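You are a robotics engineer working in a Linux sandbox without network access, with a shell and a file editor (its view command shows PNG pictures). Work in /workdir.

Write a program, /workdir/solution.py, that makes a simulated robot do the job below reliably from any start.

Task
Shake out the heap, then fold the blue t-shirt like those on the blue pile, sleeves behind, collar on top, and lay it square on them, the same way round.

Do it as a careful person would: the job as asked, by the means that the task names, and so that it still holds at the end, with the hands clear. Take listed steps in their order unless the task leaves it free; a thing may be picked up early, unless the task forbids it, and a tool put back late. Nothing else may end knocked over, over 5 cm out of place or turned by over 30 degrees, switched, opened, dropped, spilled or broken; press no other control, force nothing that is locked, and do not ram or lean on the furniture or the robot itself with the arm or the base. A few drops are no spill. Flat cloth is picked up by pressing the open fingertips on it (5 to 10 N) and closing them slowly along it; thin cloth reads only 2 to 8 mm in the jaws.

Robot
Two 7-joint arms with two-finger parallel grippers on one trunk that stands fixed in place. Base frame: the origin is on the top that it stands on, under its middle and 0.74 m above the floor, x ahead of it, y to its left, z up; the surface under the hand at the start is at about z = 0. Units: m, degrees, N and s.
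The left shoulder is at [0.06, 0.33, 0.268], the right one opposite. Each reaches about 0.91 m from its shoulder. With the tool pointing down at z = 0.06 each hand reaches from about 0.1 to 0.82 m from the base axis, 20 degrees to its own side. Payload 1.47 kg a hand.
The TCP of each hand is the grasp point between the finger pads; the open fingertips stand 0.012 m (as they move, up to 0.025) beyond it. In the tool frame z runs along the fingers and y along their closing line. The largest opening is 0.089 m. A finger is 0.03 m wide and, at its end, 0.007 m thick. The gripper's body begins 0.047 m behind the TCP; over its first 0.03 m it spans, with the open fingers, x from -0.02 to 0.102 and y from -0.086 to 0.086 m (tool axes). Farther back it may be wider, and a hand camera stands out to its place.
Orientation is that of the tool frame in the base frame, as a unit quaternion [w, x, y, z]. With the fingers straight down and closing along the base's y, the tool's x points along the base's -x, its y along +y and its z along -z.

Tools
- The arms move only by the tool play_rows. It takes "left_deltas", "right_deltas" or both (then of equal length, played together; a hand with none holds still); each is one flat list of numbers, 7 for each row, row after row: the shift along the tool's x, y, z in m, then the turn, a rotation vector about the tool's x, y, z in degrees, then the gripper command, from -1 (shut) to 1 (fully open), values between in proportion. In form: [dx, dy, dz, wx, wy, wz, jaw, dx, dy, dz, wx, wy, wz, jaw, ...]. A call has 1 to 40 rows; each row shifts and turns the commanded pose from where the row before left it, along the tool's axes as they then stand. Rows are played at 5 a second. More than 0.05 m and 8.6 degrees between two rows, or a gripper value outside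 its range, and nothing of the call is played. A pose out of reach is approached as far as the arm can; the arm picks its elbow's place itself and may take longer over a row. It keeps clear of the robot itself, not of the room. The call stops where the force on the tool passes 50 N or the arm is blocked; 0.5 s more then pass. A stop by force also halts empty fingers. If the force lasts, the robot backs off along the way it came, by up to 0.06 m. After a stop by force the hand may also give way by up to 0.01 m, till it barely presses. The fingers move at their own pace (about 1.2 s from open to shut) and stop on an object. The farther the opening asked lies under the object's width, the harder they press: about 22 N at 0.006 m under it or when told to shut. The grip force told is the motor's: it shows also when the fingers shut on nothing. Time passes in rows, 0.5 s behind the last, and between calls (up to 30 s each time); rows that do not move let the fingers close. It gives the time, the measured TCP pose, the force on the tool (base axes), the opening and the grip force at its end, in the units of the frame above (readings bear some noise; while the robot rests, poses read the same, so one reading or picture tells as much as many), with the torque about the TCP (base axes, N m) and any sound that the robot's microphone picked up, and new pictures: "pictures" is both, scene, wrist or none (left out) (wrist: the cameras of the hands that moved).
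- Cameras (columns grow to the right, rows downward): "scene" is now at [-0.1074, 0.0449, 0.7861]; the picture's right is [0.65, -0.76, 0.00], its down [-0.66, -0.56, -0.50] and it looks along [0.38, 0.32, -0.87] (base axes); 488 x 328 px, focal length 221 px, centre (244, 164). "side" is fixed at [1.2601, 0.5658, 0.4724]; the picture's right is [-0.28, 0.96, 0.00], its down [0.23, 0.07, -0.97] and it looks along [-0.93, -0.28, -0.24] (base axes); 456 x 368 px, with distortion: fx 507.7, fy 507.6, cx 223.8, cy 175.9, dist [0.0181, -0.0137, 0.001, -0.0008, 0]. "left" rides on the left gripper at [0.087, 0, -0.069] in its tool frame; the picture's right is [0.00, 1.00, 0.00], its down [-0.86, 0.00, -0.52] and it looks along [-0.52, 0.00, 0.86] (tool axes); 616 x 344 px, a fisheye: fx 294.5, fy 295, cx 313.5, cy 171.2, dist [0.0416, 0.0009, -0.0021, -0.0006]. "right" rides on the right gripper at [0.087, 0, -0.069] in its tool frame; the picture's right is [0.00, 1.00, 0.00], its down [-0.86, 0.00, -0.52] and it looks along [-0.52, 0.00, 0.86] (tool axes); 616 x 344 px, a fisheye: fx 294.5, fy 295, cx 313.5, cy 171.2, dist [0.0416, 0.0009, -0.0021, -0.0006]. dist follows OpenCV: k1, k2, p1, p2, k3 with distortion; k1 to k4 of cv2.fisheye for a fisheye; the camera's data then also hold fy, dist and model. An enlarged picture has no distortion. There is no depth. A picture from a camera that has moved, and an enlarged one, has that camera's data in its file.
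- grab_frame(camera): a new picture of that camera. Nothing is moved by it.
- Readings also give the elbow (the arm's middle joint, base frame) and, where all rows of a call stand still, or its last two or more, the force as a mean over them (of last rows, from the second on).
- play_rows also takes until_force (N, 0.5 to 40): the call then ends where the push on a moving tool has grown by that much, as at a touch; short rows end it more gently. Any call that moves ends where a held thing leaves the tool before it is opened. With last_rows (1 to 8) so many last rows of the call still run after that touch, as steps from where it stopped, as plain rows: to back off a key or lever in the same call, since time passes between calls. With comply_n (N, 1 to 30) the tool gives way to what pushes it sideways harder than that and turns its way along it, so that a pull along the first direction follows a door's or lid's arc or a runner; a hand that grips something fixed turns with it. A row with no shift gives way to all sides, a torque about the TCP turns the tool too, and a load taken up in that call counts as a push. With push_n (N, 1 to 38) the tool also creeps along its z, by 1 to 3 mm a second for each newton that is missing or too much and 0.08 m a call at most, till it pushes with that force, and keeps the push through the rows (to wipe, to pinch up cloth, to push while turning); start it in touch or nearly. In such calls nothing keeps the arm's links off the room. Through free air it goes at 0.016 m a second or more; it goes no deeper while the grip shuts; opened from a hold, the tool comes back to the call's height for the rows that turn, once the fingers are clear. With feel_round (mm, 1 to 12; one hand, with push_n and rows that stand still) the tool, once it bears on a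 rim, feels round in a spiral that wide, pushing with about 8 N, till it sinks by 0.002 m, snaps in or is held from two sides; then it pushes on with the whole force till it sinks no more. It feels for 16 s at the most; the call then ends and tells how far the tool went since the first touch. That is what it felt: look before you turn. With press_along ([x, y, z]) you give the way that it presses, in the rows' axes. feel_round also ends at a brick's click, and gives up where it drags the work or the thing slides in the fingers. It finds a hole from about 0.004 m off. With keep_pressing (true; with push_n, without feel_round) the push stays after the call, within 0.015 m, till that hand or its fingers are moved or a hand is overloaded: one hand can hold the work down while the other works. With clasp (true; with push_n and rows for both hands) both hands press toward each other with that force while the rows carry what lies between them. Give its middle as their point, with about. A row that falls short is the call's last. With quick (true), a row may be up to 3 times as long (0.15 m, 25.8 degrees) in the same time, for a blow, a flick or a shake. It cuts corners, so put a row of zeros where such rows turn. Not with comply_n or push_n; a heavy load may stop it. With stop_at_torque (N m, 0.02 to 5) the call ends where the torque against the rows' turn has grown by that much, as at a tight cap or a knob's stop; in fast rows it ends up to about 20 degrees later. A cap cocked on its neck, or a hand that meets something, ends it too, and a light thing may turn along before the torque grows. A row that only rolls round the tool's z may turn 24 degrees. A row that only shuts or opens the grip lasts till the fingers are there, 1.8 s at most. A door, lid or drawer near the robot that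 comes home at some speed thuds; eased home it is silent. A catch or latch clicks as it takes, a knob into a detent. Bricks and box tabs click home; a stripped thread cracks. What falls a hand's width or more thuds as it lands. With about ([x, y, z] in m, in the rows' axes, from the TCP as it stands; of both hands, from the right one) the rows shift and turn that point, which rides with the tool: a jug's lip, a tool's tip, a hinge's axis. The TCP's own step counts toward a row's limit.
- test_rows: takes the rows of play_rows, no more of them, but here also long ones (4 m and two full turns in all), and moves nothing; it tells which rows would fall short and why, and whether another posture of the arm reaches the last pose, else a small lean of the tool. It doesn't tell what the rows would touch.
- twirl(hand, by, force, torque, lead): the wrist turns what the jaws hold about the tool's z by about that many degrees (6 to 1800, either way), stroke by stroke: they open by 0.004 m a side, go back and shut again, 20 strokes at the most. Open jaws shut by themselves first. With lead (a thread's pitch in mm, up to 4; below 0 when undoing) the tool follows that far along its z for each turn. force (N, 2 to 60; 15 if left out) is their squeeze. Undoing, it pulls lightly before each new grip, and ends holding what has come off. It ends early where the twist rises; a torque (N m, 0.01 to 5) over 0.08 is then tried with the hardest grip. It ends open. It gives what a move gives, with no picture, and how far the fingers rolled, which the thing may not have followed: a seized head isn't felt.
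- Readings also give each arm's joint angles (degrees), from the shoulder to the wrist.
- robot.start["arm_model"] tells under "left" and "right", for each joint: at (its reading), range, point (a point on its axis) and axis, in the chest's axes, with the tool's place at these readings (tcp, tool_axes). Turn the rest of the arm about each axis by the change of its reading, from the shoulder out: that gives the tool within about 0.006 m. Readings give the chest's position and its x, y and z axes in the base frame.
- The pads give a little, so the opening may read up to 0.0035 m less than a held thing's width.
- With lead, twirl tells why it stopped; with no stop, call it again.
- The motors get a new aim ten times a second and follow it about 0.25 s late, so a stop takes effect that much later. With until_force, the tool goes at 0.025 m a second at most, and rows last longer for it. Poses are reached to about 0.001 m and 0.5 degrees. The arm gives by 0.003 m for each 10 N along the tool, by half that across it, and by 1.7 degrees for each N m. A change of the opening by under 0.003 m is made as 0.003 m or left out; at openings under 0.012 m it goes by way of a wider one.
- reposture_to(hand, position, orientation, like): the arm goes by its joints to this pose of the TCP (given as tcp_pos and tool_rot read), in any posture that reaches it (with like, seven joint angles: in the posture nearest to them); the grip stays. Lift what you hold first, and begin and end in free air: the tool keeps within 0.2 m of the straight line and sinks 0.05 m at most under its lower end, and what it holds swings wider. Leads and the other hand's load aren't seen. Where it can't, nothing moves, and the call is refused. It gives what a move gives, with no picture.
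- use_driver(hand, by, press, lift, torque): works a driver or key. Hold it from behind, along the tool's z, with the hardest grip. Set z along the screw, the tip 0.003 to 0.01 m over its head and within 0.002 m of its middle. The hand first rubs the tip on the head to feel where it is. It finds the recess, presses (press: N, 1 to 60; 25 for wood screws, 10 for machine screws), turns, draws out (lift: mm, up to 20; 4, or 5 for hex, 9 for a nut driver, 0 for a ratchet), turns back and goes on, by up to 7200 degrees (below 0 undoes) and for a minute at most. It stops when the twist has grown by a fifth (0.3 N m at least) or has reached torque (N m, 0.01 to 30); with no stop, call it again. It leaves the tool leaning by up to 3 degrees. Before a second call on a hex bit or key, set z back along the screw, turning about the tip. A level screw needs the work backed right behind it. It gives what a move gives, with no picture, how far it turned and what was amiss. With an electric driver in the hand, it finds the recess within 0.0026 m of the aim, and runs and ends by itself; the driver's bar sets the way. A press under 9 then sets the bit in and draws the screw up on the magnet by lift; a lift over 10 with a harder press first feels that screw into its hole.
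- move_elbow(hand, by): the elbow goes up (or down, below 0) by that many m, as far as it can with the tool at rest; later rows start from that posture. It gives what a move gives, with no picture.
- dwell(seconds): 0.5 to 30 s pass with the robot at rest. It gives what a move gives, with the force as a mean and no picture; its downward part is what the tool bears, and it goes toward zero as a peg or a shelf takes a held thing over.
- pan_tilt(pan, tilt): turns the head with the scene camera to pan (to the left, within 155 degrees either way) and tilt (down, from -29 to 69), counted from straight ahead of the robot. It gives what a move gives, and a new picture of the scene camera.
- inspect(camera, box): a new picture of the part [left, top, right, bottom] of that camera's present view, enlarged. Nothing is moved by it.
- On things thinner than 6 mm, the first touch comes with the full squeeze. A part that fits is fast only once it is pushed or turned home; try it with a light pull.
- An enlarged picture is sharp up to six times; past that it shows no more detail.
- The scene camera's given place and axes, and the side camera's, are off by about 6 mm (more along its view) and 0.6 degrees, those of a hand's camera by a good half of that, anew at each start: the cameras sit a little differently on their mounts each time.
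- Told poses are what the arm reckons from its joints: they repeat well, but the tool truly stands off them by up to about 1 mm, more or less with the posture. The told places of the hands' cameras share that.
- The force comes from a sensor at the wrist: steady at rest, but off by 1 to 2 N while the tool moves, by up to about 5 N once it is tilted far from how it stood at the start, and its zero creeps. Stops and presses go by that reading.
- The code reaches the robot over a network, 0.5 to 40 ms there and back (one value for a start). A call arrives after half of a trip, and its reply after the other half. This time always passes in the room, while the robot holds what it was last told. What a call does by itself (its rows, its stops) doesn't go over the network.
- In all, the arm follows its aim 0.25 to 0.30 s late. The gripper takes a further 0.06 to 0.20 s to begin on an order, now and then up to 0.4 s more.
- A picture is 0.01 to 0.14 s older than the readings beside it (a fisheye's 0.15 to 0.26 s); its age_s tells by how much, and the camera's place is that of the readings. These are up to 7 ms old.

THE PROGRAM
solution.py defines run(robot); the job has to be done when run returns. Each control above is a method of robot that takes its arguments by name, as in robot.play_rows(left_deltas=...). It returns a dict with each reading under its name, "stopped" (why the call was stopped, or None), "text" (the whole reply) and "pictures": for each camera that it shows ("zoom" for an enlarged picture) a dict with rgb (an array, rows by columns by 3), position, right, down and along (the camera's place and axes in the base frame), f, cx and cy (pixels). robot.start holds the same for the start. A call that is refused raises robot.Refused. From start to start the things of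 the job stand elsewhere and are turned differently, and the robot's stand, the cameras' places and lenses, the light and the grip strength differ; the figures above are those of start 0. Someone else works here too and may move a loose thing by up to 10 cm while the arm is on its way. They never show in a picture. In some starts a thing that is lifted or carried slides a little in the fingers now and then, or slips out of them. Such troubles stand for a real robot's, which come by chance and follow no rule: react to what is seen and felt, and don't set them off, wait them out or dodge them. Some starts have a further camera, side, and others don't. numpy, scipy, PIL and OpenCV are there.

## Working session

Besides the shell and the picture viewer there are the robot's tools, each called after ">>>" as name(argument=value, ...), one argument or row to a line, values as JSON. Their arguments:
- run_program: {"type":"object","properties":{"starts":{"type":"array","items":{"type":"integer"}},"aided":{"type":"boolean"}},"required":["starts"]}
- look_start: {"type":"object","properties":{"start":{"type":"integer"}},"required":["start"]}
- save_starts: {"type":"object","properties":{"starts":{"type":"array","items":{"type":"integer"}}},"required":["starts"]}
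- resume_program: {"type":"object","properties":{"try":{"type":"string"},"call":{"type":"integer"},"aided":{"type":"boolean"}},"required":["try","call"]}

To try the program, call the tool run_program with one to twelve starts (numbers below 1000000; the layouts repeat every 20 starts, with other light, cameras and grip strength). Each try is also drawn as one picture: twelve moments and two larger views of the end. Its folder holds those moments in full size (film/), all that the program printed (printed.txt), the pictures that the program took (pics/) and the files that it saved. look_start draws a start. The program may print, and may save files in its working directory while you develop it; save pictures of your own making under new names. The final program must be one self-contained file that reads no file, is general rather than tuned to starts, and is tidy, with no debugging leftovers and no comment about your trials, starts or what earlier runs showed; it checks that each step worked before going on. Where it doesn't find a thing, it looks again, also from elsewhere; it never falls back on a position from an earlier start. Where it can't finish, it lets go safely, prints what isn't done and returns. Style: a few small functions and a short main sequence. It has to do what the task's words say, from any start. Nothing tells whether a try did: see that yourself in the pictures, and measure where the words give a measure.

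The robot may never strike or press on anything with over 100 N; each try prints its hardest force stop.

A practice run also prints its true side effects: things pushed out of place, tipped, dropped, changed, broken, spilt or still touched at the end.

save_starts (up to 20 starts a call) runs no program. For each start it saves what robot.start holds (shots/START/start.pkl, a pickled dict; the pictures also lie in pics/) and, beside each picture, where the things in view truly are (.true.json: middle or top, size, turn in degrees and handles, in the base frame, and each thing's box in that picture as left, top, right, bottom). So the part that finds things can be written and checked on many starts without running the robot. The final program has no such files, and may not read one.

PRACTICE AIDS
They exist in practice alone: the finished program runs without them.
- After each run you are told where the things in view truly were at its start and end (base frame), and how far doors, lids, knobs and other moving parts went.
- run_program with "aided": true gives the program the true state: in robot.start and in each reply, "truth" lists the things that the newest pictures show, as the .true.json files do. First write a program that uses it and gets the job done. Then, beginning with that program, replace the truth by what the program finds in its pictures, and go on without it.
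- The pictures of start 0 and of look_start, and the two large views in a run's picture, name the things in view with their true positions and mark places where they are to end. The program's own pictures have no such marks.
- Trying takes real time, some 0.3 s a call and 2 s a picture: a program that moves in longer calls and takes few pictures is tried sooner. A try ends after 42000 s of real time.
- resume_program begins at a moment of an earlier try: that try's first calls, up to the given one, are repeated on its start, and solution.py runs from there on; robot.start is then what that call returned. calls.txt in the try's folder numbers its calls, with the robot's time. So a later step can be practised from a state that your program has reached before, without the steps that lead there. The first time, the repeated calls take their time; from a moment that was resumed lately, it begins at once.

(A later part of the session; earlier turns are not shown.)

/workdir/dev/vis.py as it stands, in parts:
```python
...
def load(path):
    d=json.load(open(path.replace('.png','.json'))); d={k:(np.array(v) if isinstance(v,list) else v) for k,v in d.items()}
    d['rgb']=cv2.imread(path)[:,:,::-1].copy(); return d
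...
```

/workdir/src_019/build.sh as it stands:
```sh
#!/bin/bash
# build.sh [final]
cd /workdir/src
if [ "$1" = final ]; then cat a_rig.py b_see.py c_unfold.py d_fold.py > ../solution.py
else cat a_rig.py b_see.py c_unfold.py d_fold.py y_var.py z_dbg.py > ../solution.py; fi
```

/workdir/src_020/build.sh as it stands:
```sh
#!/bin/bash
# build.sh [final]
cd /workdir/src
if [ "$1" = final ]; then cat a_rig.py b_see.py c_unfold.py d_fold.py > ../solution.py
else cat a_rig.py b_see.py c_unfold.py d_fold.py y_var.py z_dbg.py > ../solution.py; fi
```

```bash
cd /workdir; python dev/story.py runs/024_* | sed 's/flipped([a-z_]* \([lr]\)[a-z]* \[-[0-9]*,)/F\1/g'; tail -12 runs/024_start5/log.txt | cut -c1-520; tail -8 runs/024_start5/calls.txt
```

```text
0 V0 DR.83 <7:H004 T203 .67> lowR <9:H004 T301 .47> MISS(carry:slipped out of the@92.) lowL DR.71 <13:H002 T202 .70> lowR <15:H002 T301 .47> lowL <17:T200 T301 .64> [d.51 n0] corners <20:H101 H001 .41> [d.66 n0] HALVE@233 more0.089 yaw-2.6 Fr Fr FOLD_S@266 TAKE_P@277 LIES_W@3500.018 CHECK True DL.36 ABORT _ 371 wall 7780.6
1 V1 DR.80 <7:H002 T202 .71> lowR <9:H002 T300 .47> lowL <11:T201 T300 .65> [d.50 n0] corners <14:H102 H002 .41> [d.64 n0] HALVE@162 more0.065 yaw-0.7 Fl Fl FOLD_S@197 TAKE_P@207 LIES_W@2770.011 CHECK True DL.33 ABORT _ 297 wall 6731.5
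11 V2 short(carry right 0.018) MISS(carry:slipped out of the@26.) DRone DR.64 <8:H114 T328 .68> lowR <10:H115 H015 .42> lowL <12:T307 H012 .58> lowR <14:T308 T200 .39> lowR <16:T307 H002 .50> ABORT _ 186 wall 4772.3
13 V1 DR.46 DL.74 <9:T308 H101 .65> lowR <11:T308 T201 .39> lowR <13:T309 H001 .46> lowL <15:H102 H001 .39> [d.62 n0] corners <18:T200 T327 .36> ABORT _ 183 wall 5021.0
17 V0 short(pinch right 0.014) short(carry right 0.021) DR.33 DL.70 <9:T200 H002 .70> lowR <11:T200 T300 .64> [d.47 n2] corners <16:H101 H002 .41> [d.66 n0] HALVE@143 more0.089 yaw-1.5 Fr Fr Fr Fr FOLD_S@176 TAKE_P@187 LIES_W@2580.009 CHECK True DL.32 ABORT _ 279 wall 6736.9
2 V2 short(carry right 0.024) DR.30 DL.62 <9:T200 H014 .61> lowR <11:T200 T301 .65> [d.48 n2] corners <16:H101 H001 .39> [d.65 n0] HALVE@140 more0.060 yaw-1.9 Fr Fr FOLD_S@170 TAKE_P@180 LIES_W@2520.024 CHECK False DL.35 ABORT _ 274 wall 6646.4
3 V0 DR.43 DL.83 <9:T300 H109 .62> lowR <11:T300 H002 .52> lowL <13:T202 H002 .72> lowR <15:T202 T300 .63> [d.45 n2] corners <20:H101 H002 .41> [d.66 n0] HALVE@196 more0.074 yaw-3.0 Fr Fr Fl Fl Fl Fl FOLD_S@230 TAKE_P@244 LIES_W@3170.020 CHECK True DL.37 ABORT _ 339 wall 7423.0
4 V1 short(carry right 0.023) DR.30 DL.78 <9:H102 T301 .71> lowL <11:T200 T301 .64> [d.46 n3] corners <17:H102 H002 .41> [d.65 n0] HALVE@155 more0.083 yaw-7.5 FOLD_S@190 TAKE_P@199 LIES_W@2690.007 CHECK True DL.34 ABORT _ 290 wall 6748.1
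5 V2 short(carry right 0.014) DR.44 DL.68 <9:H001 T202 .69> lowR <11:H001 T300 .51> lowL <13:T201 T300 .60> STOP(carry stopped in) [d.51 n0] corners ABORT _ 149 wall 4058.0
6 V0 short(carry right 0.021) DR.30 DL.65 <9:T200 H003 .64> lowR <11:T200 T301 .64> [d.47 n0] corners <14:H100 H002 .40> [d.66 n0] HALVE@132 more0.064 yaw-5.3 Fl Fl FOLD_S@162 TAKE_P@176 LIES_W@2460.012 CHECK True DL.35 ABORT _ 267 wall 6552.0
7 V1 DR.59 DL.68 <9:H000 T201 .70> lowR <11:H000 T301 .46> lowL <13:T201 T301 .64> [d.51 n0] corners <16:H102 H001 .42> [d.65 n2] HALVE@182 more0.071 yaw-2.2 Fl Fl FOLD_S@211 TAKE_P@222 LIES_W@2890.010 CHECK True DL.36 ABORT _ 309 wall 6989.5
9 V2 DR.46 MISS(take:would come too near@35.) DR.20 DL.70 <12:H109 T305 .64> lowL <14:T201 T305 .48> [d.49 n3] corners <20:H102 H002 .41> [d.65 n0] Fr Fr Fr HALVE@178 more0.064 yaw-2.2 Fl Fl FOLD_S@209 TAKE_P@220 LIES_W@2890.022 CHECK False DL.48 ABORT _ 313 wall 7178.8
  slow let_go 1 rows 2.400
  reposture left 139.300
  reposture right 141.300
  snap 14 search t=141.3 neck [0.181, 0.061, 0.005] top 0.104
  force 0.003 4.300
  force 0.007 15.300
  slow pinch 1 rows 5.600
pinch t=149.5 w=0.0605,0.0064 ->True
take_any t=149.5 w=0.0605,0.0064 ->right holding=(right)
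dangle t=149.5 w=0.0605,0.0064 ->None hand=right
ABORT _ 149.500
wall 4058.063
59 134.2 s play_rows
60 136.6 s play_rows
61 137.9 s play_rows
62 139.3 s reposture_to
63 141.3 s reposture_to
64 141.3 s inspect
65 143.9 s play_rows
66 149.5 s play_rows
```

```bash
cd /workdir && grep -B8 -A3 "STOP" runs/024_start5/log.txt | cut -c1-620; echo; grep -B6 -A2 MISS runs/024_start0/log.txt | cut -c1-250;  echo; grep -B9 -A8 MISS runs/024_start11/log.txt | cut -c1-250; echo; grep -B5 -A3 MISS runs/024_start9/log.txt | cut -c1-250
```

```text
  force 0.004 4.800
  slow pinch 1 rows 2.800
pinch t=112.0 w=0.0044,0.0048 ->True
swap_to_lowest t=112.0 w=0.0044,0.0048 ->None span=0.512 y=-0.072 z=-0.608 hand=left other=right
swap_to_lowest t=112.0 w=0.0044,0.0048 ->None
  snap 13 spread t=126.8 neck [0.402, 0.02, 0.622] top 0.787
spread t=126.8 w=0.0039,0.0048 ->None span=0.337
  TEXT time: 134.2 left_tcp_pos: [0.2489, 0.2316, 0.1248] left_tool_rot: [0.083, 0.9, -0.375, -0.208] left_force: [0.2, 0.9, 0.1] left_torque: [-0.13, 0.0, 0.01] left_grip_width: 0.0039 left_grasp_force: 21.9 left_joint angles: [13.1, -21.1, 6.2, 154.8, 10.3, 71.5, -32.3] left_elbow: [0.003, 0.3371, 0.5602
  STOP carry stopped in row 8 (right hand): the force on the tool passed its limit at 91 N (the readings are from after the stop); the commanded pose is  left [0.238,0.232,0.103] [13, -21, 6, 155, 10, 72, -32] right [0.238,-0.232,0.01] [41, -5, -21, 160, 8, 50, -32]
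trail t=134.2 w=0.0039,0.0044 ->None span=0.603 depth=0.513 height=0.343 rest=(0.240,0.050) tilt=0.048 beyond=0.666 _=0
swap_to_corners t=134.2 w=0.0039,0.0044 ->None left=[0.199,-0.561] right=[-0.237,-0.473] tilt=0.048 depth=0.513
  slow let_go 1 rows 2.400

  slow pinch 1 rows 5.500
pinch t=72.8 w=0.0048,0.0048 ->True
swap_to_lowest t=72.8 w=0.0048,0.0048 ->None span=0.668 y=0.128 z=-0.396 hand=right other=left
swap_to_lowest t=72.8 w=0.0048,0.0048 ->None
  snap 9 spread t=84.0 neck [0.424, -0.219, 0.379] top 0.795
spread t=84.0 w=0.0048,0.0036 ->None span=0.322
MISS carry carry the shirt slipped out of the fingers 92.500 0.060 0.004
swap_to_lowest t=92.5 w=0.0604,0.0036 ->None span=0.472 y=0.032 z=-0.644 hand=left other=right
swap_to_lowest t=92.5 w=0.0604,0.0036 ->None

get_ready t=15.7 w=0.0888,0.0888 ->None v=2
  snap 4 search t=15.7 neck [0.249, 0.184, 0.005] top 0.144
  short pinch right 0.012 [0.272,0.156,0.0] [33, 33, 35, 113, -29, 41, 46]
  force 0.010 18.500
  force 0.014 24.900
  slow pinch 1 rows 2.400
pinch t=22.3 w=0.0888,0.0235 ->True
take_any t=22.3 w=0.0888,0.0235 ->right holding=(right)
  short carry right 0.018 [0.39,0.1,0.835] [9, -3, 45, 56, -10, 53, 10]
MISS carry carry the shirt slipped out of the fingers 26.500 0.089 0.006
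dangle t=26.5 w=0.0888,0.0057 ->None hand=right other=left
dangle t=26.5 w=0.0888,0.0057 ->None hand=right
  reposture right 31.500
  snap 5 search t=31.5 neck [0.266, 0.056, 0.012] top 0.122
  force -0.001 3.700
  force 0.002 9.400
  slow pinch 1 rows 2.400
pinch t=37.7 w=0.0888,0.0059 ->True

  short carry right 0.011 [0.39,0.1,0.835] [7, -4, 45, 56, -8, 53, 9]
  snap 5 dangle t=31.5 neck [0.431, 0.085, 0.506] top 0.87
dangle t=31.5 w=0.0888,0.0061 ->0.460 hand=right other=left
dangle t=31.5 w=0.0888,0.0061 ->0.460 hand=right
  snap 6 find t=35.9 neck [0.433, -0.17, 0.007] top 0.182
MISS find take the hands would come too near each other 35.900 0.089 0.006
  reposture right 40.500
  snap 7 search t=40.5 neck [0.433, -0.17, 0.007] top 0.153
  force 0.003 9.400
```

```bash
cd /workdir && python - <<'E'
import glob,pickle
for r in sorted(glob.glob('runs/02[34]_*')):
    o=[]
    for f in sorted(glob.glob(r+'/s*.pkl')):
        if not any(k in f for k in('spread','dangle','trail','halve','packet','lay_on')): continue
        l=pickle.load(open(f,'rb'))['last']
        o+=[round(l[h+'_grasp_force']) for h in('left','right') if l[h+'_grip_width']<0.03]
    print(r[5:],min(o),max(o),[x for x in o if x<15],end=' | ')
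E
echo; sed -n '/snap 9 spread/,/snap 12/p' runs/024_start0/log.txt | cut -c1-200; ls runs/024_start0/film runs/024_start11/film; grep -n "" runs/024_start0/calls.txt | sed -n 36,48p;  sed -n 10,20p runs/024_start11/calls.txt
```

```text
023_start100 6 28 [8, 7, 6] | 023_start101 10 28 [10, 10] | 023_start102 7 28 [7, 7, 7, 7] | 023_start103 7 29 [7, 7] | 023_start104 4 28 [6, 4, 4, 4] | 023_start105 6 25 [6, 12, 12, 12, 12] | 023_start106 4 28 [7, 7, 7, 7, 6, 4, 5, 7, 7, 7, 7, 6] | 023_start107 9 28 [9] | 023_start108 19 28 [] | 023_start109 20 28 [] | 023_start110 7 29 [7, 7, 10, 10, 9] | 023_start115 10 28 [10] | 024_start0 3 22 [3] | 024_start1 4 29 [4, 4, 7, 7, 7] | 024_start11 6 24 [6, 6, 7, 7] | 024_start13 8 22 [8, 8] | 024_start17 15 26 [] | 024_start2 19 28 [] | 024_start3 19 28 [] | 024_start4 7 29 [8, 7, 7] | 024_start5 12 22 [12] | 024_start6 4 29 [7, 6, 6, 4, 14] | 024_start7 4 20 [10, 10, 10, 4, 4, 5, 4, 4, 4, 4, 4, 5, 4, 14] | 024_start9 6 21 [6, 13, 13, 14, 14, 14, 14, 14, 9] | 
  snap 9 spread t=84.0 neck [0.424, -0.219, 0.379] top 0.795
spread t=84.0 w=0.0048,0.0036 ->None span=0.322
MISS carry carry the shirt slipped out of the fingers 92.500 0.060 0.004
swap_to_lowest t=92.5 w=0.0604,0.0036 ->None span=0.472 y=0.032 z=-0.644 hand=left other=right
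swap_to_lowest t=92.5 w=0.0604,0.0036 ->None
  reposture right 97.700
  snap 10 search t=97.7 neck [0.576, -0.242, 0.003] top 0.062
  force 0.000 2.200
  force 0.003 7.200
  slow pinch 1 rows 2.700
pinch t=103.5 w=0.0604,0.004 ->True
take_any t=103.5 w=0.0604,0.004 ->right holding=(right)
  snap 11 dangle t=111.1 neck [0.483, 0.109, 0.525] top 0.861
dangle t=111.1 w=0.0604,0.004 ->0.716 hand=right other=left
dangle t=111.1 w=0.0604,0.004 ->0.716 hand=right
  snap 12 find t=115.0 neck [0.449, -0.309, 0.068] top 0.419
runs/024_start0/film:
00_0s.png
01_20s.png
02_46s.png
03_67s.png
04_90s.png
05_111s.png
06_146s.png
07_178s.png
08_210s.png
09_256s.png
10_331s.png
11_371s.png

runs/024_start11/film:
00_0s.png
01_15s.png
02_31s.png
03_44s.png
04_57s.png
05_75s.png
06_95s.png
07_111s.png
08_128s.png
09_143s.png
10_166s.png
11_186s.png
36:36 84.0 s play_rows
37:37 84.1 s grab_frame
38:38 88.3 s play_rows
39:39 89.8 s play_rows
40:40 91.2 s play_rows
41:41 92.5 s play_rows
42:42 94.1 s play_rows
43:43 95.5 s play_rows
44:44 97.7 s reposture_to
45:45 97.7 s inspect
46:46 100.8 s play_rows
47:47 103.5 s play_rows
48:48 107.7 s play_rows
10 15.7 s play_rows
11 15.7 s inspect
12 19.9 s play_rows
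13 22.3 s play_rows
14 26.5 s play_rows
15 28.0 s play_rows
16 29.2 s play_rows
17 31.5 s reposture_to
18 31.5 s inspect
19 35.3 s play_rows
20 37.7 s play_rows
```

```bash
cd /workdir && ls && ls runs | tail -30 && wc -l src/*.py && cat src/build.sh
```

```text
dev
pics
runs
shots
solution.py
src
src_019
src_020
src_022
src_023
start0
v
022_start87
022_start88
022_start91
022_start94
022_start95
022_start97
023_start100
023_start101
023_start102
023_start103
023_start104
023_start105
023_start106
023_start107
023_start108
023_start109
023_start110
023_start115
024_start0
024_start1
024_start11
024_start13
024_start17
024_start2
024_start3
024_start4
024_start5
024_start6
024_start7
024_start9
  265 src/a_rig.py
  196 src/b_see.py
  178 src/c_unfold.py
  204 src/d_fold.py
   13 src/e_end.py
   14 src/t_cal.py
    9 src/x_scan.py
   43 src/y_var.py
   56 src/z_dbg.py
  978 total
#!/bin/bash
# build.sh [final | experiment file]
cd /workdir/src
if [ "$1" = final ]; then cat a_rig.py b_see.py c_unfold.py d_fold.py > ../solution.py
else cat a_rig.py b_see.py c_unfold.py d_fold.py x_scan.py ${1:-y_var.py} z_dbg.py > ../solution.py; fi
```

```bash
cd /workdir && cat src/a_rig.py
```

```text
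"""Shake out the blue t-shirt, fold it like those on the blue pile and lay it on them.

The shirt is unfolded by taking its lowest tips again and again until it hangs by its hem.
It is laid face down with the hem folded up, its sides are folded in, and the packet is
lifted by its fold and turned face up on to the pile.
"""
from collections import namedtuple

import cv2
import numpy as np
from scipy import ndimage
from scipy.optimize import least_squares
from scipy.spatial.transform import Rotation

HANDS = ("left", "right")
SIDE = {"left": 1, "right": -1}
OTHER = {"left": "right", "right": "left"}
SHOULDER = {hand: np.array([0.06, 0.33 * SIDE[hand], 0.268]) for hand in HANDS}
FINGER = 0.0245  # from the TCP to the fingertips
OPENING = 0.089
PILE_HEIGHT = 0.035


class Miss(Exception):
    """A step did not work."""


# ---------------------------------------------------------------- moving

# Where the fingertips go, how the tool stands, how wide the jaws are; None keeps a part as it is.
Pose = namedtuple("Pose", "tip rot width", defaults=(None, None, None))


def heading(degrees):
    return np.array([np.cos(np.radians(degrees)), np.sin(np.radians(degrees))])


def bearing(vector):
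    return np.degrees(np.arctan2(vector[1], vector[0]))


def tool(yaw, lean=(0, 0)):
    """Fingers down with the camera toward yaw, then leant to point by so many degrees along x and y."""
    upright = Rotation.from_euler("ZX", [yaw, 180], degrees=True)
    return Rotation.from_rotvec([lean[1], -lean[0], 0], degrees=True) * upright


def overreach(hand, tip, rot):
    """The vector by which this pose puts the wrist outside the arm's reach."""
    along = rot.apply([0, 0, 1])
    wrist = tip - 0.271 * along - SHOULDER[hand]
    span = np.hypot(wrist @ along, np.linalg.norm(np.cross(wrist, along)) - 0.076)
    return (span - np.clip(span, 0.165, 0.632)) * wrist / np.linalg.norm(wrist)


def reaching(hand, tip, rot, width=None):
    """The pose asked, leant to or from the shoulder as far as the arm needs to reach it."""
    tip, leans = np.array(tip, float), []
    hinge = np.append(heading(bearing(tip - SHOULDER[hand]) - 90), 0)
    for lean in sorted(range(-44, 81, 2), key=abs):
        leant = Rotation.from_rotvec(lean * hinge, degrees=True) * rot
        leans.append((np.linalg.norm(overreach(hand, tip, leant)), leant))
        if leans[-1][0] == 0:
            break
    return Pose(tip, min(leans, key=lambda each: each[0])[1], width)


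def pose(hand, tip, yaw, lean=(0, 0), width=None):
    return reaching(hand, tip, tool(yaw, lean), width)


def aloft(hand, x, y, z):
    """A pose for carrying cloth: turned inward, and the more level the higher it is."""
    yaw = -45 * SIDE[hand]
    way = np.interp(x, [0.26, 0.38], [-75, -45]) * SIDE[hand]
    return pose(hand, [x, y, z], yaw, np.interp(z, [0.3, 0.8], [0, 75]) * heading(way))


def abreast(x, span, z):
    return {hand: aloft(hand, x, SIDE[hand] * span / 2, z) for hand in HANDS}


class Rig:
    """The robot with its newest readings."""

    def __init__(self, robot):
        self.robot = robot
        self.now = dict(robot.start)
        self.asked = {hand: self.width(hand) if self.width(hand) > 0.025 else 0.0 for hand in HANDS}
        self.camera_error = np.zeros(6)
        self.table_box = self.table_edge = self.pile = None
        self.over_pile = False

    def call(self, name, **arguments):
        try:
            reply = getattr(self.robot, name)(**arguments)
        except self.robot.Refused as refusal:
            raise Miss(f"{name} was refused: {refusal}") from refusal
        self.now.update(reply)
        return reply

    def rot(self, hand):
        return Rotation.from_quat(np.roll(self.now[hand + "_tool_rot"], -1))

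    def tip(self, hand):
        return self.now[hand + "_tcp_pos"] + self.rot(hand).apply([0, 0, FINGER])

    def width(self, hand):
        return self.now[hand + "_grip_width"]

    def holds(self, hand):
        return self.asked[hand] == 0 and self.now[hand + "_grasp_force"] > 3 and self.width(hand) > 0.001

    def span(self):
        return np.linalg.norm(self.tip("left") - self.tip("right"))

    def track(self, legs, step, turn):
        """The poses row by row. A leg maps hands to poses and may ask for more "rows"."""
        hands = [hand for hand in HANDS if any(hand in leg for leg in legs)]
        tracks = {hand: [Pose(self.tip(hand), self.rot(hand), self.asked[hand])] for hand in hands}
        for leg in legs:
            changes, rows = {}, leg.get("rows", 1)
            for hand in hands:
                start = tracks[hand][-1]
                goal = Pose(*(old if new is None else new for old, new in zip(start, leg.get(hand, start))))
                shift, spin = goal.tip - start.tip, (start.rot.inv() * goal.rot).as_rotvec(degrees=True)
                changes[hand] = (start, shift, spin, goal.width)
                rows = max(rows, int(np.ceil(max(np.linalg.norm(shift) / step, np.linalg.norm(spin) / turn))))
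            for hand, (start, shift, spin, width) in changes.items():
                for part in np.arange(1, rows + 1) / rows:
                    tip, rot = start.tip + part * shift, start.rot * Rotation.from_rotvec(part * spin, degrees=True)
                    tracks[hand].append(Pose(tip - overreach(hand, tip, rot), rot, width))
        return {hand: poses[1:] for hand, poses in tracks.items()}

    def deltas(self, hand, poses):
        tcp, rot, flat = np.array(self.now[hand + "_tcp_pos"]), self.rot(hand), []
        for goal in poses:
            goal_tcp = goal.tip - goal.rot.apply([0, 0, FINGER])
            flat += [*rot.inv().apply(goal_tcp - tcp), *(rot.inv() * goal.rot).as_rotvec(degrees=True),
                     min(2 * goal.width / OPENING - 1, 1)]
            tcp, rot = goal_tcp, goal.rot
        return [round(float(value), 6) for value in flat]

    def move(self, *legs, step=0.08, turn=18, **options):
        """Play the legs; any stop but a touch that was asked for is a miss."""
        if step > 0.045:
            options["quick"] = True
        tracks = self.track(legs, step, turn if step > 0.045 else 8)
        for first in range(0, len(next(iter(tracks.values()))), 40):
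            part = {hand: poses[first:first + 40] for hand, poses in tracks.items()}
            reply = self.call("play_rows", **{hand + "_deltas": self.deltas(hand, poses) for hand, poses in part.items()}, **options)
            self.asked.update({hand: poses[-1].width for hand, poses in part.items()})
            if reply["stopped"]:
                if "until_force" in options and "as much as was asked" in reply["stopped"]:
                    return
                raise Miss(reply["stopped"])
            if max(np.linalg.norm(poses[-1].tip - self.tip(hand)) for hand, poses in part.items()) > 0.04:
                raise Miss("an arm falls short of its way")

    def picture(self, camera="scene", box=None):
        reply = self.call("inspect", camera=camera, box=box) if box else self.call("grab_frame", camera=camera)
        picture = next(iter(reply["pictures"].values()))
        return corrected(picture, self.camera_error) if camera == "scene" else picture


def shifted(rig, hands, shift):
    return {hand: reaching(hand, rig.tip(hand) + shift, rig.rot(hand)) for hand in hands}


def jaws(hands, width):
    return {hand: Pose(width=width) for hand in hands}


def pause(rows):
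    return {"rows": rows}


def bowed(rig, goals):
    """Two legs to the goals that bow round each hand's own shoulder."""
    halfway = {}
    for hand, goal in goals.items():
        ends = np.array([rig.tip(hand), goal.tip]) - SHOULDER[hand]
        middle = ends.mean(0)
        middle[:2] *= np.linalg.norm(ends[:, :2], axis=1).mean() / np.linalg.norm(middle[:2])
        spin = (rig.rot(hand).inv() * goal.rot).as_rotvec()
        halfway[hand] = reaching(hand, SHOULDER[hand] + middle, rig.rot(hand) * Rotation.from_rotvec(spin / 2), goal.width)
    return halfway, goals


def parked(hand):
    return pose(hand, [0.41, 0.46 * SIDE[hand], 0.31], -20 * SIDE[hand])


def park(rig, hands=HANDS):
    rig.move(*bowed(rig, {hand: parked(hand) for hand in hands}), step=0.1)
    rest_posture(rig, hands)


def rest_posture(rig, hands=HANDS):
    """See to it that these hands are parked with their elbows up."""
    for hand in hands:
        goal = parked(hand)
        if np.linalg.norm(rig.tip(hand) - goal.tip) > 0.02 or abs(rig.now[hand + "_joint angles"][2]) > 25:
            rig.call("reposture_to", hand=hand, position=(goal.tip + [0, 0, FINGER]).tolist(),
                     orientation=np.roll(goal.rot.as_quat(), 1).tolist(), like=[-20, -19, 0, 120, 0, 80, -40])


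def confirm(fact, otherwise):
    if not fact:
        raise Miss(otherwise)


def carry(rig, hands, *legs, **options):
    """Move, and make sure that these hands still hold the cloth."""
    rig.move(*legs, **options)
    confirm(all(rig.holds(hand) for hand in hands), "the shirt slipped out of the fingers")


def shake(rig, hands, strokes):
    down, up = shifted(rig, hands, [0, 0, -0.12]), shifted(rig, hands, [0, 0, 0])
    carry(rig, hands, *[down, pause(1), up, pause(1)] * strokes, pause(2), step=0.14)


def pinch(rig, grips):
    """Press the open fingertips on the cloth at these poses and close them along it; feel for cloth that lies high."""
    def above(height):
        return {hand: grip._replace(tip=grip.tip + [0, 0, height + abs(grip.rot.as_matrix()[2, :2]) @ [0.013, 0.4 * grip.width]])
                for hand, grip in grips.items()}
    rig.move(*bowed(rig, above(0.10)), above(0.04) | pause(2), above(0.012), above(0) | pause(2), step=0.09)
    try:
        if any(grip.tip[2] > 0 for grip in grips.values()):
            rig.move(pause(3), jaws(grips, 0) | pause(2), step=0.04, push_n=8)
        else:
            rig.move(jaws(grips, 0), step=0.04)
    except Miss as stop:
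        confirm("left the tool" in str(stop), str(stop))
        rig.move(jaws(grips, 0), step=0.04)
    return all(rig.holds(hand) for hand in grips)


def let_go(rig, hands, width=0.06):
    """Open, draw the fingers out of the cloth and rise."""
    rig.move(jaws(hands, width), step=0.04)
    drawn = {hand: reaching(hand, rig.tip(hand) - rig.rot(hand).apply([0, 0, 0.04]), rig.rot(hand)) for hand in hands}
    risen = {hand: reaching(hand, goal.tip + [0, 0, 0.08], goal.rot) for hand, goal in drawn.items()}
    rig.move(drawn | pause(2), risen)


def clear(rig):
    """Open and park the hands, wherever they are; the one that reaches farther across goes first."""
    astray = [hand for hand in HANDS if np.linalg.norm(rig.tip(hand) - parked(hand).tip) > 0.02]
    if astray:
        let_go(rig, astray)
        rest_posture(rig, sorted(astray, key=lambda hand: SIDE[hand] * rig.tip(hand)[1]))


def take(rig, find):
    """Pinch the cloth where find() says; after a miss, let go and look again."""
    for attempt in range(3):
        grips = find(attempt)
        if pinch(rig, grips):
            return grips
        let_go(rig, grips)
        park(rig, grips)
    raise Miss("the fingers close on nothing")
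```

```bash
cd /workdir && cat src/b_see.py
```

```text
# ---------------------------------------------------------------- seeing

TABLE = np.stack(np.mgrid[0:0.68:0.002, -0.5:0.8:0.002], -1)  # x and y of a level grid
WALL = np.stack(np.mgrid[-0.5:0.5:0.004, 0:0.8:0.004], -1)  # y and z of an upright grid

# A stack's outline with its middle, turn and size; the middle of its print and the way that it reads.
Stack = namedtuple("Stack", "points centre yaw length width logo way")
# The y and z, counted from the grip, of the points of the hanging shirt and of its print as far as that shows.
Hanging = namedtuple("Hanging", "points logo")


def corrected(picture, error):
    turn = Rotation.from_rotvec(error[3:])
    return dict(picture, position=picture["position"] + error[:3],
                **{axis: turn.apply(np.array(picture[axis])) for axis in ("right", "down", "along")})


def project(picture, points):
    rays = np.asarray(points, float) - picture["position"]
    x, y, z = (rays @ picture[axis] for axis in ("right", "down", "along"))
    if picture.get("model") == "fisheye":
        radius = np.hypot(x, y) + 1e-9
        angle = np.arctan2(radius, z)
        scale = angle * np.polyval([*picture["dist"][::-1], 1], angle ** 2) / radius
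    else:
        scale = 1 / np.maximum(z, 1e-6)
    return np.stack([picture["cx"] + picture["f"] * x * scale,
                     picture["cy"] + picture.get("fy", picture["f"]) * y * scale], -1)


def sample(picture, points):
    """The picture's colours at a grid of points."""
    pixels = project(picture, points).astype(np.float32) - 0.5
    return cv2.remap(np.ascontiguousarray(picture["rgb"]), pixels[..., 0], pixels[..., 1], cv2.INTER_LINEAR)


def box_round(picture, points):
    pixels = project(picture, points)
    return [int(value) for value in (*np.maximum(pixels.min(0), 0), *np.minimum(pixels.max(0), picture["rgb"].shape[1::-1]))]


def largest(mask, within=True):
    """The piece of the mask that has most of itself within the given part."""
    labels, count = ndimage.label(mask)
    return labels == 1 + np.argmax(np.bincount(labels[mask & within], minlength=count + 2)[1:])


def is_blue(colours):
    red, _, blue = np.moveaxis(cv2.GaussianBlur(colours, (0, 0), 0.8).astype(float), -1, 0)
    return (blue - red) / (blue + red + 12) > 0.24


def is_lime(colours):
    red, green, blue = np.moveaxis(colours.astype(float), -1, 0)
    return (green > 0.95 * blue) & (green > 1.15 * red)


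def cloth(blue, within=True):
    """One piece of blue cloth, with its print filled in."""
    return ndimage.binary_fill_holes(largest(ndimage.binary_opening(blue), within))


def axes(yaw):
    return np.array([heading(yaw), heading(yaw + 90)]).T


def edge(points, through, toward):
    """Where the cloth ends on the line through a point, in the direction given."""
    ahead, across = ((points - through) @ axes(toward)).T
    on_line = abs(across) < 0.008
    confirm(on_line.any(), "the shirt does not lie as it should")
    return through + ahead[on_line].max() * heading(toward)


def farthest(points, direction):
    return points[np.argmax(points @ direction)]


def lying(rig, height=0.004, camera="scene"):
    """The points of the table, beside the pile, that the shirt covers."""
    picture = rig.picture(camera, rig.table_box if camera == "scene" else None)
    blue = is_blue(sample(picture, np.insert(TABLE, 2, height, axis=-1)))
    return TABLE[cloth(blue & (TABLE[..., 1] < rig.pile.points[:, 1].min() - 0.012))]


def look_down(rig, hand, x, y):
    rig.move(*bowed(rig, {hand: pose(hand, [x, y, 0.40], 0, (22, 0), OPENING)}), pause(1))


def search(rig):
    """The points that the shirt covers, as the head sees them or else the right hand from above."""
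    points = lying(rig)
    if len(points) < 200:
        look_down(rig, "right", 0.4, -0.1)
        points = lying(rig, camera="right")
        park(rig, ["right"])
    confirm(len(points) >= 200, "the blue t-shirt is not seen on the table")
    return points


def hanging(rig, hands):
    """See the shirt that hangs from these hands."""
    picture, grip = rig.picture(), np.mean([rig.tip(hand) for hand in hands], axis=0)
    wall = np.insert(WALL, 0, grip[0], axis=-1)
    rays = wall - picture["position"]
    behind = wall - rays * (wall[..., 2:] - 0.03) / np.minimum(rays[..., 2:], -1e-6)
    on_pile = (behind[..., :2] > rig.pile.points.min(0) - 0.03).all(-1) & (behind[..., 0] < rig.table_edge)
    colours = sample(picture, wall)
    blue = is_blue(colours)
    shirt = cloth(blue & ~on_pile, np.linalg.norm(WALL - grip[1:] + [0, 0.2], axis=-1) < 0.15)
    confirm(shirt.sum() > 100, "no shirt is seen under the hands")
    lime = is_lime(colours) & ndimage.binary_erosion(ndimage.binary_fill_holes(ndimage.binary_closing(shirt, iterations=4)), iterations=2)
    pale = ndimage.binary_erosion(shirt, iterations=3) & ~blue
    logo = lime if lime.sum() > 30 else pale & (pale.sum() > 150)
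    return Hanging(WALL[shirt] - grip[1:], WALL[logo] - grip[1:])


def stack_in(picture, height):
    """The large blue rectangle on the left of the table, if the picture shows one with a print."""
    colours = sample(picture, np.insert(TABLE, 2, height, axis=-1))
    blue = is_blue(colours)
    filled = ndimage.binary_fill_holes(blue)
    core = largest(ndimage.distance_transform_edt(filled) > 40, TABLE[..., 1] > 0.35)
    whole = largest(filled & (ndimage.distance_transform_edt(~core) < 70), core)
    lime = whole & ~blue & (colours[..., 1] > 1.15 * colours[..., 2])
    white = whole & ~blue & ~ndimage.binary_dilation(lime, iterations=4)
    if min(core.sum(), lime.sum(), white.sum()) < 50:
        return None
    points = TABLE[whole]
    rows = points.mean(0) + np.linspace([-0.1, 0], [0.1, 0], 11)
    middles = np.array([(edge(points, row, 90) + edge(points, row, -90)) / 2 for row in rows])
    yaw = bearing([1, np.polyfit(*middles.T, 1)[0]])
    low, high = np.percentile(points @ axes(yaw), [0, 100], axis=0)
    return Stack(points, axes(yaw) @ (low + high) / 2, yaw, *(high - low),
                 TABLE[whole & ~blue].mean(0), bearing(TABLE[white].mean(0) - TABLE[lime].mean(0)))


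def view_stack(rig, height):
    """Look down on the blue pile with the left hand, from other places if it isn't seen."""
    for x, y in (0.37, 0.52), (0.44, 0.42), (0.34, 0.62):
        look_down(rig, "left", x, y)
        stack = stack_in(rig.picture("left"), height)
        if stack:
            return stack
    raise Miss("the blue pile with a print on top is not seen")


def seen_tip(rig, picture, hand):
    """Where the picture shows the end of the shut fingers, which lie across the view."""
    tip, along = rig.tip(hand), rig.rot(hand).apply([0, 0, 1])
    across = np.cross(along, tip - picture["position"])
    ahead, aside = np.mgrid[-0.04:0.045:0.0005, -0.05:0.05:0.0005]
    grid = tip + ahead[..., None] * along + aside[..., None] * across / np.linalg.norm(across)
    colours = sample(picture, grid)
    grey = colours.mean(-1)
    finger = largest(ndimage.binary_opening((grey < 0.65 * np.percentile(grey, 75)) & ~is_blue(colours), iterations=3))
    confirm(finger.any(), "the fingers are not seen")
    return grid[finger & (ahead > np.percentile(ahead[finger], 99.7) - 0.008)].mean(0) + 0.004 * along


def calibrate(rig, view):
    """Find how the head camera truly sits by showing it both hands' fingertips."""
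    goals = {}
    for hand in HANDS:
        tip = np.array([0.44, 0.14 * SIDE[hand], 0.22])
        yaw = bearing(tip - view["position"]) - 90 * SIDE[hand]
        goals[hand] = Pose(tip, tool(yaw, 90 * heading(yaw)), 0.0)
    rig.move(goals, pause(1))
    rig.camera_error = np.zeros(6)
    picture = rig.picture(box=box_round(view, [[x, y, 0.22] for x in (0.38, 0.5) for y in (-0.2, 0.2)]))
    tips = [rig.tip(hand) for hand in HANDS]
    seen = project(picture, [seen_tip(rig, picture, hand) for hand in HANDS])

    def misfit(error):
        angles = (project(corrected(picture, error), tips) - seen) / picture["f"]
        return np.append(angles / 0.001, error / np.repeat([0.006, 0.01], 3))
    rig.camera_error = least_squares(misfit, np.zeros(6), x_scale=0.01).x


def far_edge(picture):
    """The x at which the table's warm colour gives way to the floor's."""
    xs, ys = np.mgrid[0.45:0.67:0.001, -0.3:0.3:0.01]
    colours = sample(picture, np.stack([xs, ys, 0 * xs], -1)).astype(float)
    warmth = ndimage.gaussian_filter1d(np.median(colours[..., 0] - colours[..., 2], axis=1), 3, order=1)
    return xs[np.argmin(warmth), 0]


def get_ready(rig):
    rest_posture(rig)
    view = rig.call("pan_tilt", pan=0, tilt=44)["pictures"]["scene"]
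    rig.table_box = box_round(view, [[x, y, 0] for x in (0.12, 0.68) for y in (-0.44, 0.44)])
    calibrate(rig, view)
    rig.move({hand: parked(hand)._replace(width=OPENING) for hand in HANDS}, step=0.1)
    rig.table_edge = far_edge(rig.picture(box=rig.table_box))
    rig.pile = view_stack(rig, PILE_HEIGHT)
    park(rig, ["left"])
```

```bash
cd /workdir && cat src/c_unfold.py
```

```text
# ---------------------------------------------------------------- shaking out

def tip_grip(hand, points, toward):
    """A grip just inside the tip of the cloth that points that way."""
    confirm(len(points) > 200, "no tip of the shirt lies on the table")
    tip = farthest(points, heading(toward))
    inward = bearing(points[np.linalg.norm(points - tip, axis=1) < 0.05].mean(0) - tip)
    easy = bearing(tip - SHOULDER[hand][:2]) - 10 * SIDE[hand]
    return pose(hand, [*(tip + 0.018 * heading(inward)), 0], easy + (inward - easy + 90) % 180 - 90, width=0.055)


def take_tips(rig, **towards):
    """Each hand that is named takes the tip that points its way."""
    def find(attempt):
        points = lying(rig)
        grips = {hand: tip_grip(hand, points, toward) for hand, toward in towards.items()}
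        left, right = (grips[hand].tip if hand in grips else rig.tip(hand) for hand in HANDS)
        confirm(np.linalg.norm(left - right) > 0.2, "the hands would come too near each other")
        return grips
    take(rig, find)


def take_any(rig):
    """Get the shirt into one hand, from the table or from the pile if it was brought there, and tell which hand."""
    def find(attempt):
        if rig.over_pile and (attempt < 2 or len(lying(rig)) < 200):
            spot = rig.pile.centre + (0.12 - 0.1 * attempt) * heading(rig.pile.yaw)
            return {"left": pose("left", [*spot, PILE_HEIGHT + 0.02], 0, width=0.06)}
        points, toward = search(rig), (205, 250, 160)[attempt]
        points = points[points[:, 0] > 0.225]
        hand = "left" if len(points) and farthest(points, heading(toward))[1] > 0.24 else "right"
        return {hand: tip_grip(hand, points, toward)}

    holding = [hand for hand in HANDS if rig.holds(hand) and rig.tip(hand)[2] > 0.15]
    if not holding:
        clear(rig)
        holding = list(take(rig, find))
    return holding[0]


def lift_off(rig):
    """A leg that raises each hand that is down at the table."""
    return shifted(rig, [hand for hand in HANDS if rig.tip(hand)[2] < 0.15], [0, 0, 0.1])


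def dangle(rig, hand):
    """Shake the shirt in this hand alone and tell how long it then hangs."""
    other = OTHER[hand]
    if rig.asked[other] == 0:
        rig.move(jaws([other], 0.06), step=0.04)
    carry(rig, [hand], lift_off(rig), {hand: aloft(hand, 0.375, 0, max(0.42, rig.tip(hand)[2])), other: parked(other)},
          {hand: aloft(hand, 0.39, -0.1 * SIDE[hand], 0.835)})
    rig.over_pile = False
    rest_posture(rig, [other])
    shake(rig, [hand], 2)
    return -hanging(rig, [hand]).points[:, 1].min()


def pass_to_lowest(rig, hand, length):
    """Drag the lowest tip sideways along the table and take it with the other hand."""
    path = (0.35, -0.22, length + 0.02), (0.38, 0.02, length - 0.06), (0.40, 0.31, length - 0.19), (0.40, 0.28, length - 0.32)
    carry(rig, [hand], *[{hand: aloft(hand, x, y * SIDE[hand], max(z, 0.07))} for x, y, z in path], step=0.065)
    take_tips(rig, **{OTHER[hand]: -90 * SIDE[hand]})


def spread(rig):
    """Draw the shirt taut between the hands, shake it and see how it hangs."""
    span = rig.span()
    carry(rig, HANDS, lift_off(rig), abreast(0.42, span - 0.02, 0.76))
    carry(rig, HANDS, abreast(0.42, min(span + 0.37, 0.86), 0.76), step=0.005, until_force=3)
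    carry(rig, HANDS, abreast(0.42, 0.93 * rig.span(), 0.76))
    shake(rig, HANDS, 1)
    return hanging(rig, HANDS)


def level(hand, x, y, z, yaw=-45):
    """A pose for trailing cloth, leant so that the wrist keeps neither too near the shoulder nor too far from it."""
    lean = np.interp(x, [0.24, 0.46, 0.67], [-25, 0, 25]) + np.interp(z, [0.4, 0.75], [0, 60])
    return pose(hand, [x, y, z], yaw * SIDE[hand], (lean, 0))


def trail(rig, span, depth, height, rest, excess, tilt=0.0):
    """Draw the shirt up over the table's far edge, so that it trails flat, till excess() finds none of it too far out.

    The hands pull at that height, and higher each time; to let the shirt be seen, they sink to the x and z of rest.
    """
    def at(x, z, span=span):
        return {hand: level(hand, x, SIDE[hand] * span / 2, z + SIDE[hand] * tilt) for hand in HANDS}
    beyond = rig.table_edge + 0.07
    pull = [at(0.24 + (beyond - 0.24) * part, height + 0.08 * part) for part in 1 - np.sin(np.linspace(0, np.pi / 2, 13))]
    carry(rig, HANDS, at(beyond, depth + 0.04) | pause(6), *pull, step=0.06)
    for _ in range(7):
        carry(rig, HANDS, at(0.24, height), pause(1), at(*rest, min(span, 0.46)), step=0.06)
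        points = lying(rig)
        if excess(points) < 0:
            return points
        height += 0.014 + 0.65 * excess(points)
    raise Miss("the shirt still hangs over the table's edge")


def hand_at_top(seen):
    """The hand nearer to the collar: the print lies its way, and so does the bulk of the cloth over the lowest tip."""
    lowest = farthest(seen.points, [0, -1])
    bulk = seen.points[abs(seen.points[:, 1] - lowest[1] - 0.18) < 0.04, 0]
    way = np.median(seen.logo[:, 0]) if len(seen.logo) else np.sum(2 * bulk - lowest[0])
    return "left" if way > 0 else "right"


def swap_to_lowest(rig, seen):
    """Trail the lowest tip outward along the table and change one grip to it.

    Each such change turns the shirt's other face to the robot. If the print shows, the hand at the hem changes, so
    that the shirt hangs by its top with its back to the robot. If not, the hand at the top changes first.
    """
    span, (y, z) = rig.span(), farthest(seen.points, [0, -1])
    hand = OTHER[hand_at_top(seen)] if len(seen.logo) else hand_at_top(seen)
    path = [abreast(x, span, max(height - z, 0.08)) for x, height in ((0.25, 0.02), (0.40, -0.06), (0.53, -0.2))]
    carry(rig, HANDS, *path, abreast(0.49, min(span, 0.52), 0.06), step=0.06)
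    let_go(rig, [hand])
    other = OTHER[hand]
    carry(rig, [other], {hand: parked(hand), other: aloft(other, 0.54, 0.32 * SIDE[other], 0.13)})
    rest_posture(rig, [hand])
    take_tips(rig, **{hand: 180 - 15 * np.sign(y)})


def lower_corners(seen):
    return [farthest(seen.points, [0.6 * SIDE[hand], -1]) for hand in HANDS]


def swap_to_corners(rig, seen):
    """Change both grips to the lower corners."""
    left, right = lower_corners(seen)
    tilt = 0.55 * (right[1] - left[1])
    depth = -seen.points[:, 1].min() - abs(tilt)
    trail(rig, rig.span(), depth, height=depth - 0.17, rest=(0.24, 0.05), tilt=tilt,
          excess=lambda points: points[:, 0].max() + 0.015 - rig.table_edge)
    let_go(rig, HANDS)
    park(rig)
    take_tips(rig, left=35, right=-35)


def hangs_by_top(seen):
    """Whether the shirt ends below in a straight hem with square corners, and shows no print."""
    left, right = lower_corners(seen)
    width = np.linalg.norm(left - right)
    along, up = ((seen.points - right) @ axes(bearing(left - right))).T
    inside = (abs(up - 0.1) < 0.1) & (abs(along - width / 2) < width / 2)
    cells = 0.2 * width / 0.004 ** 2
    return 0.345 < width < 0.47 and (up < 0.2).sum() + cells - 2 * inside.sum() < 0.27 * cells and not len(seen.logo)


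def hangs_by_hem(seen, drop, slant):
    """Whether the print hangs in the middle, at least so far under the hands and level within so many degrees."""
    if len(seen.logo) < 100:
        return False
    (y, z), spreads = np.median(seen.logo, axis=0), np.cov(seen.logo.T)
    return abs(y) < 0.06 and z < -drop and abs(bearing([spreads[0, 0] - spreads[1, 1], 2 * spreads[0, 1]])) < 2 * slant


def shake_out(rig):
    """Shake the shirt and pass it from tip to tip until it hangs open by its hem, facing the robot."""
    hand = take_any(rig)
    for _ in range(3):
        length = dangle(rig, hand)
        pass_to_lowest(rig, hand, length)
        hand = OTHER[hand]
        if length > 0.62:
            break
    for _ in range(6):
        seen = spread(rig)
        confirm(rig.span() > 0.33, "the shirt is twisted")
        if hangs_by_hem(seen, drop=0.448, slant=9) and rig.span() > 0.39:
            return seen
        swap = swap_to_corners if hangs_by_top(seen) or hangs_by_hem(seen, drop=0.36, slant=18) else swap_to_lowest
        swap(rig, seen)
    raise Miss("the shirt does not hang open by its hem")
```

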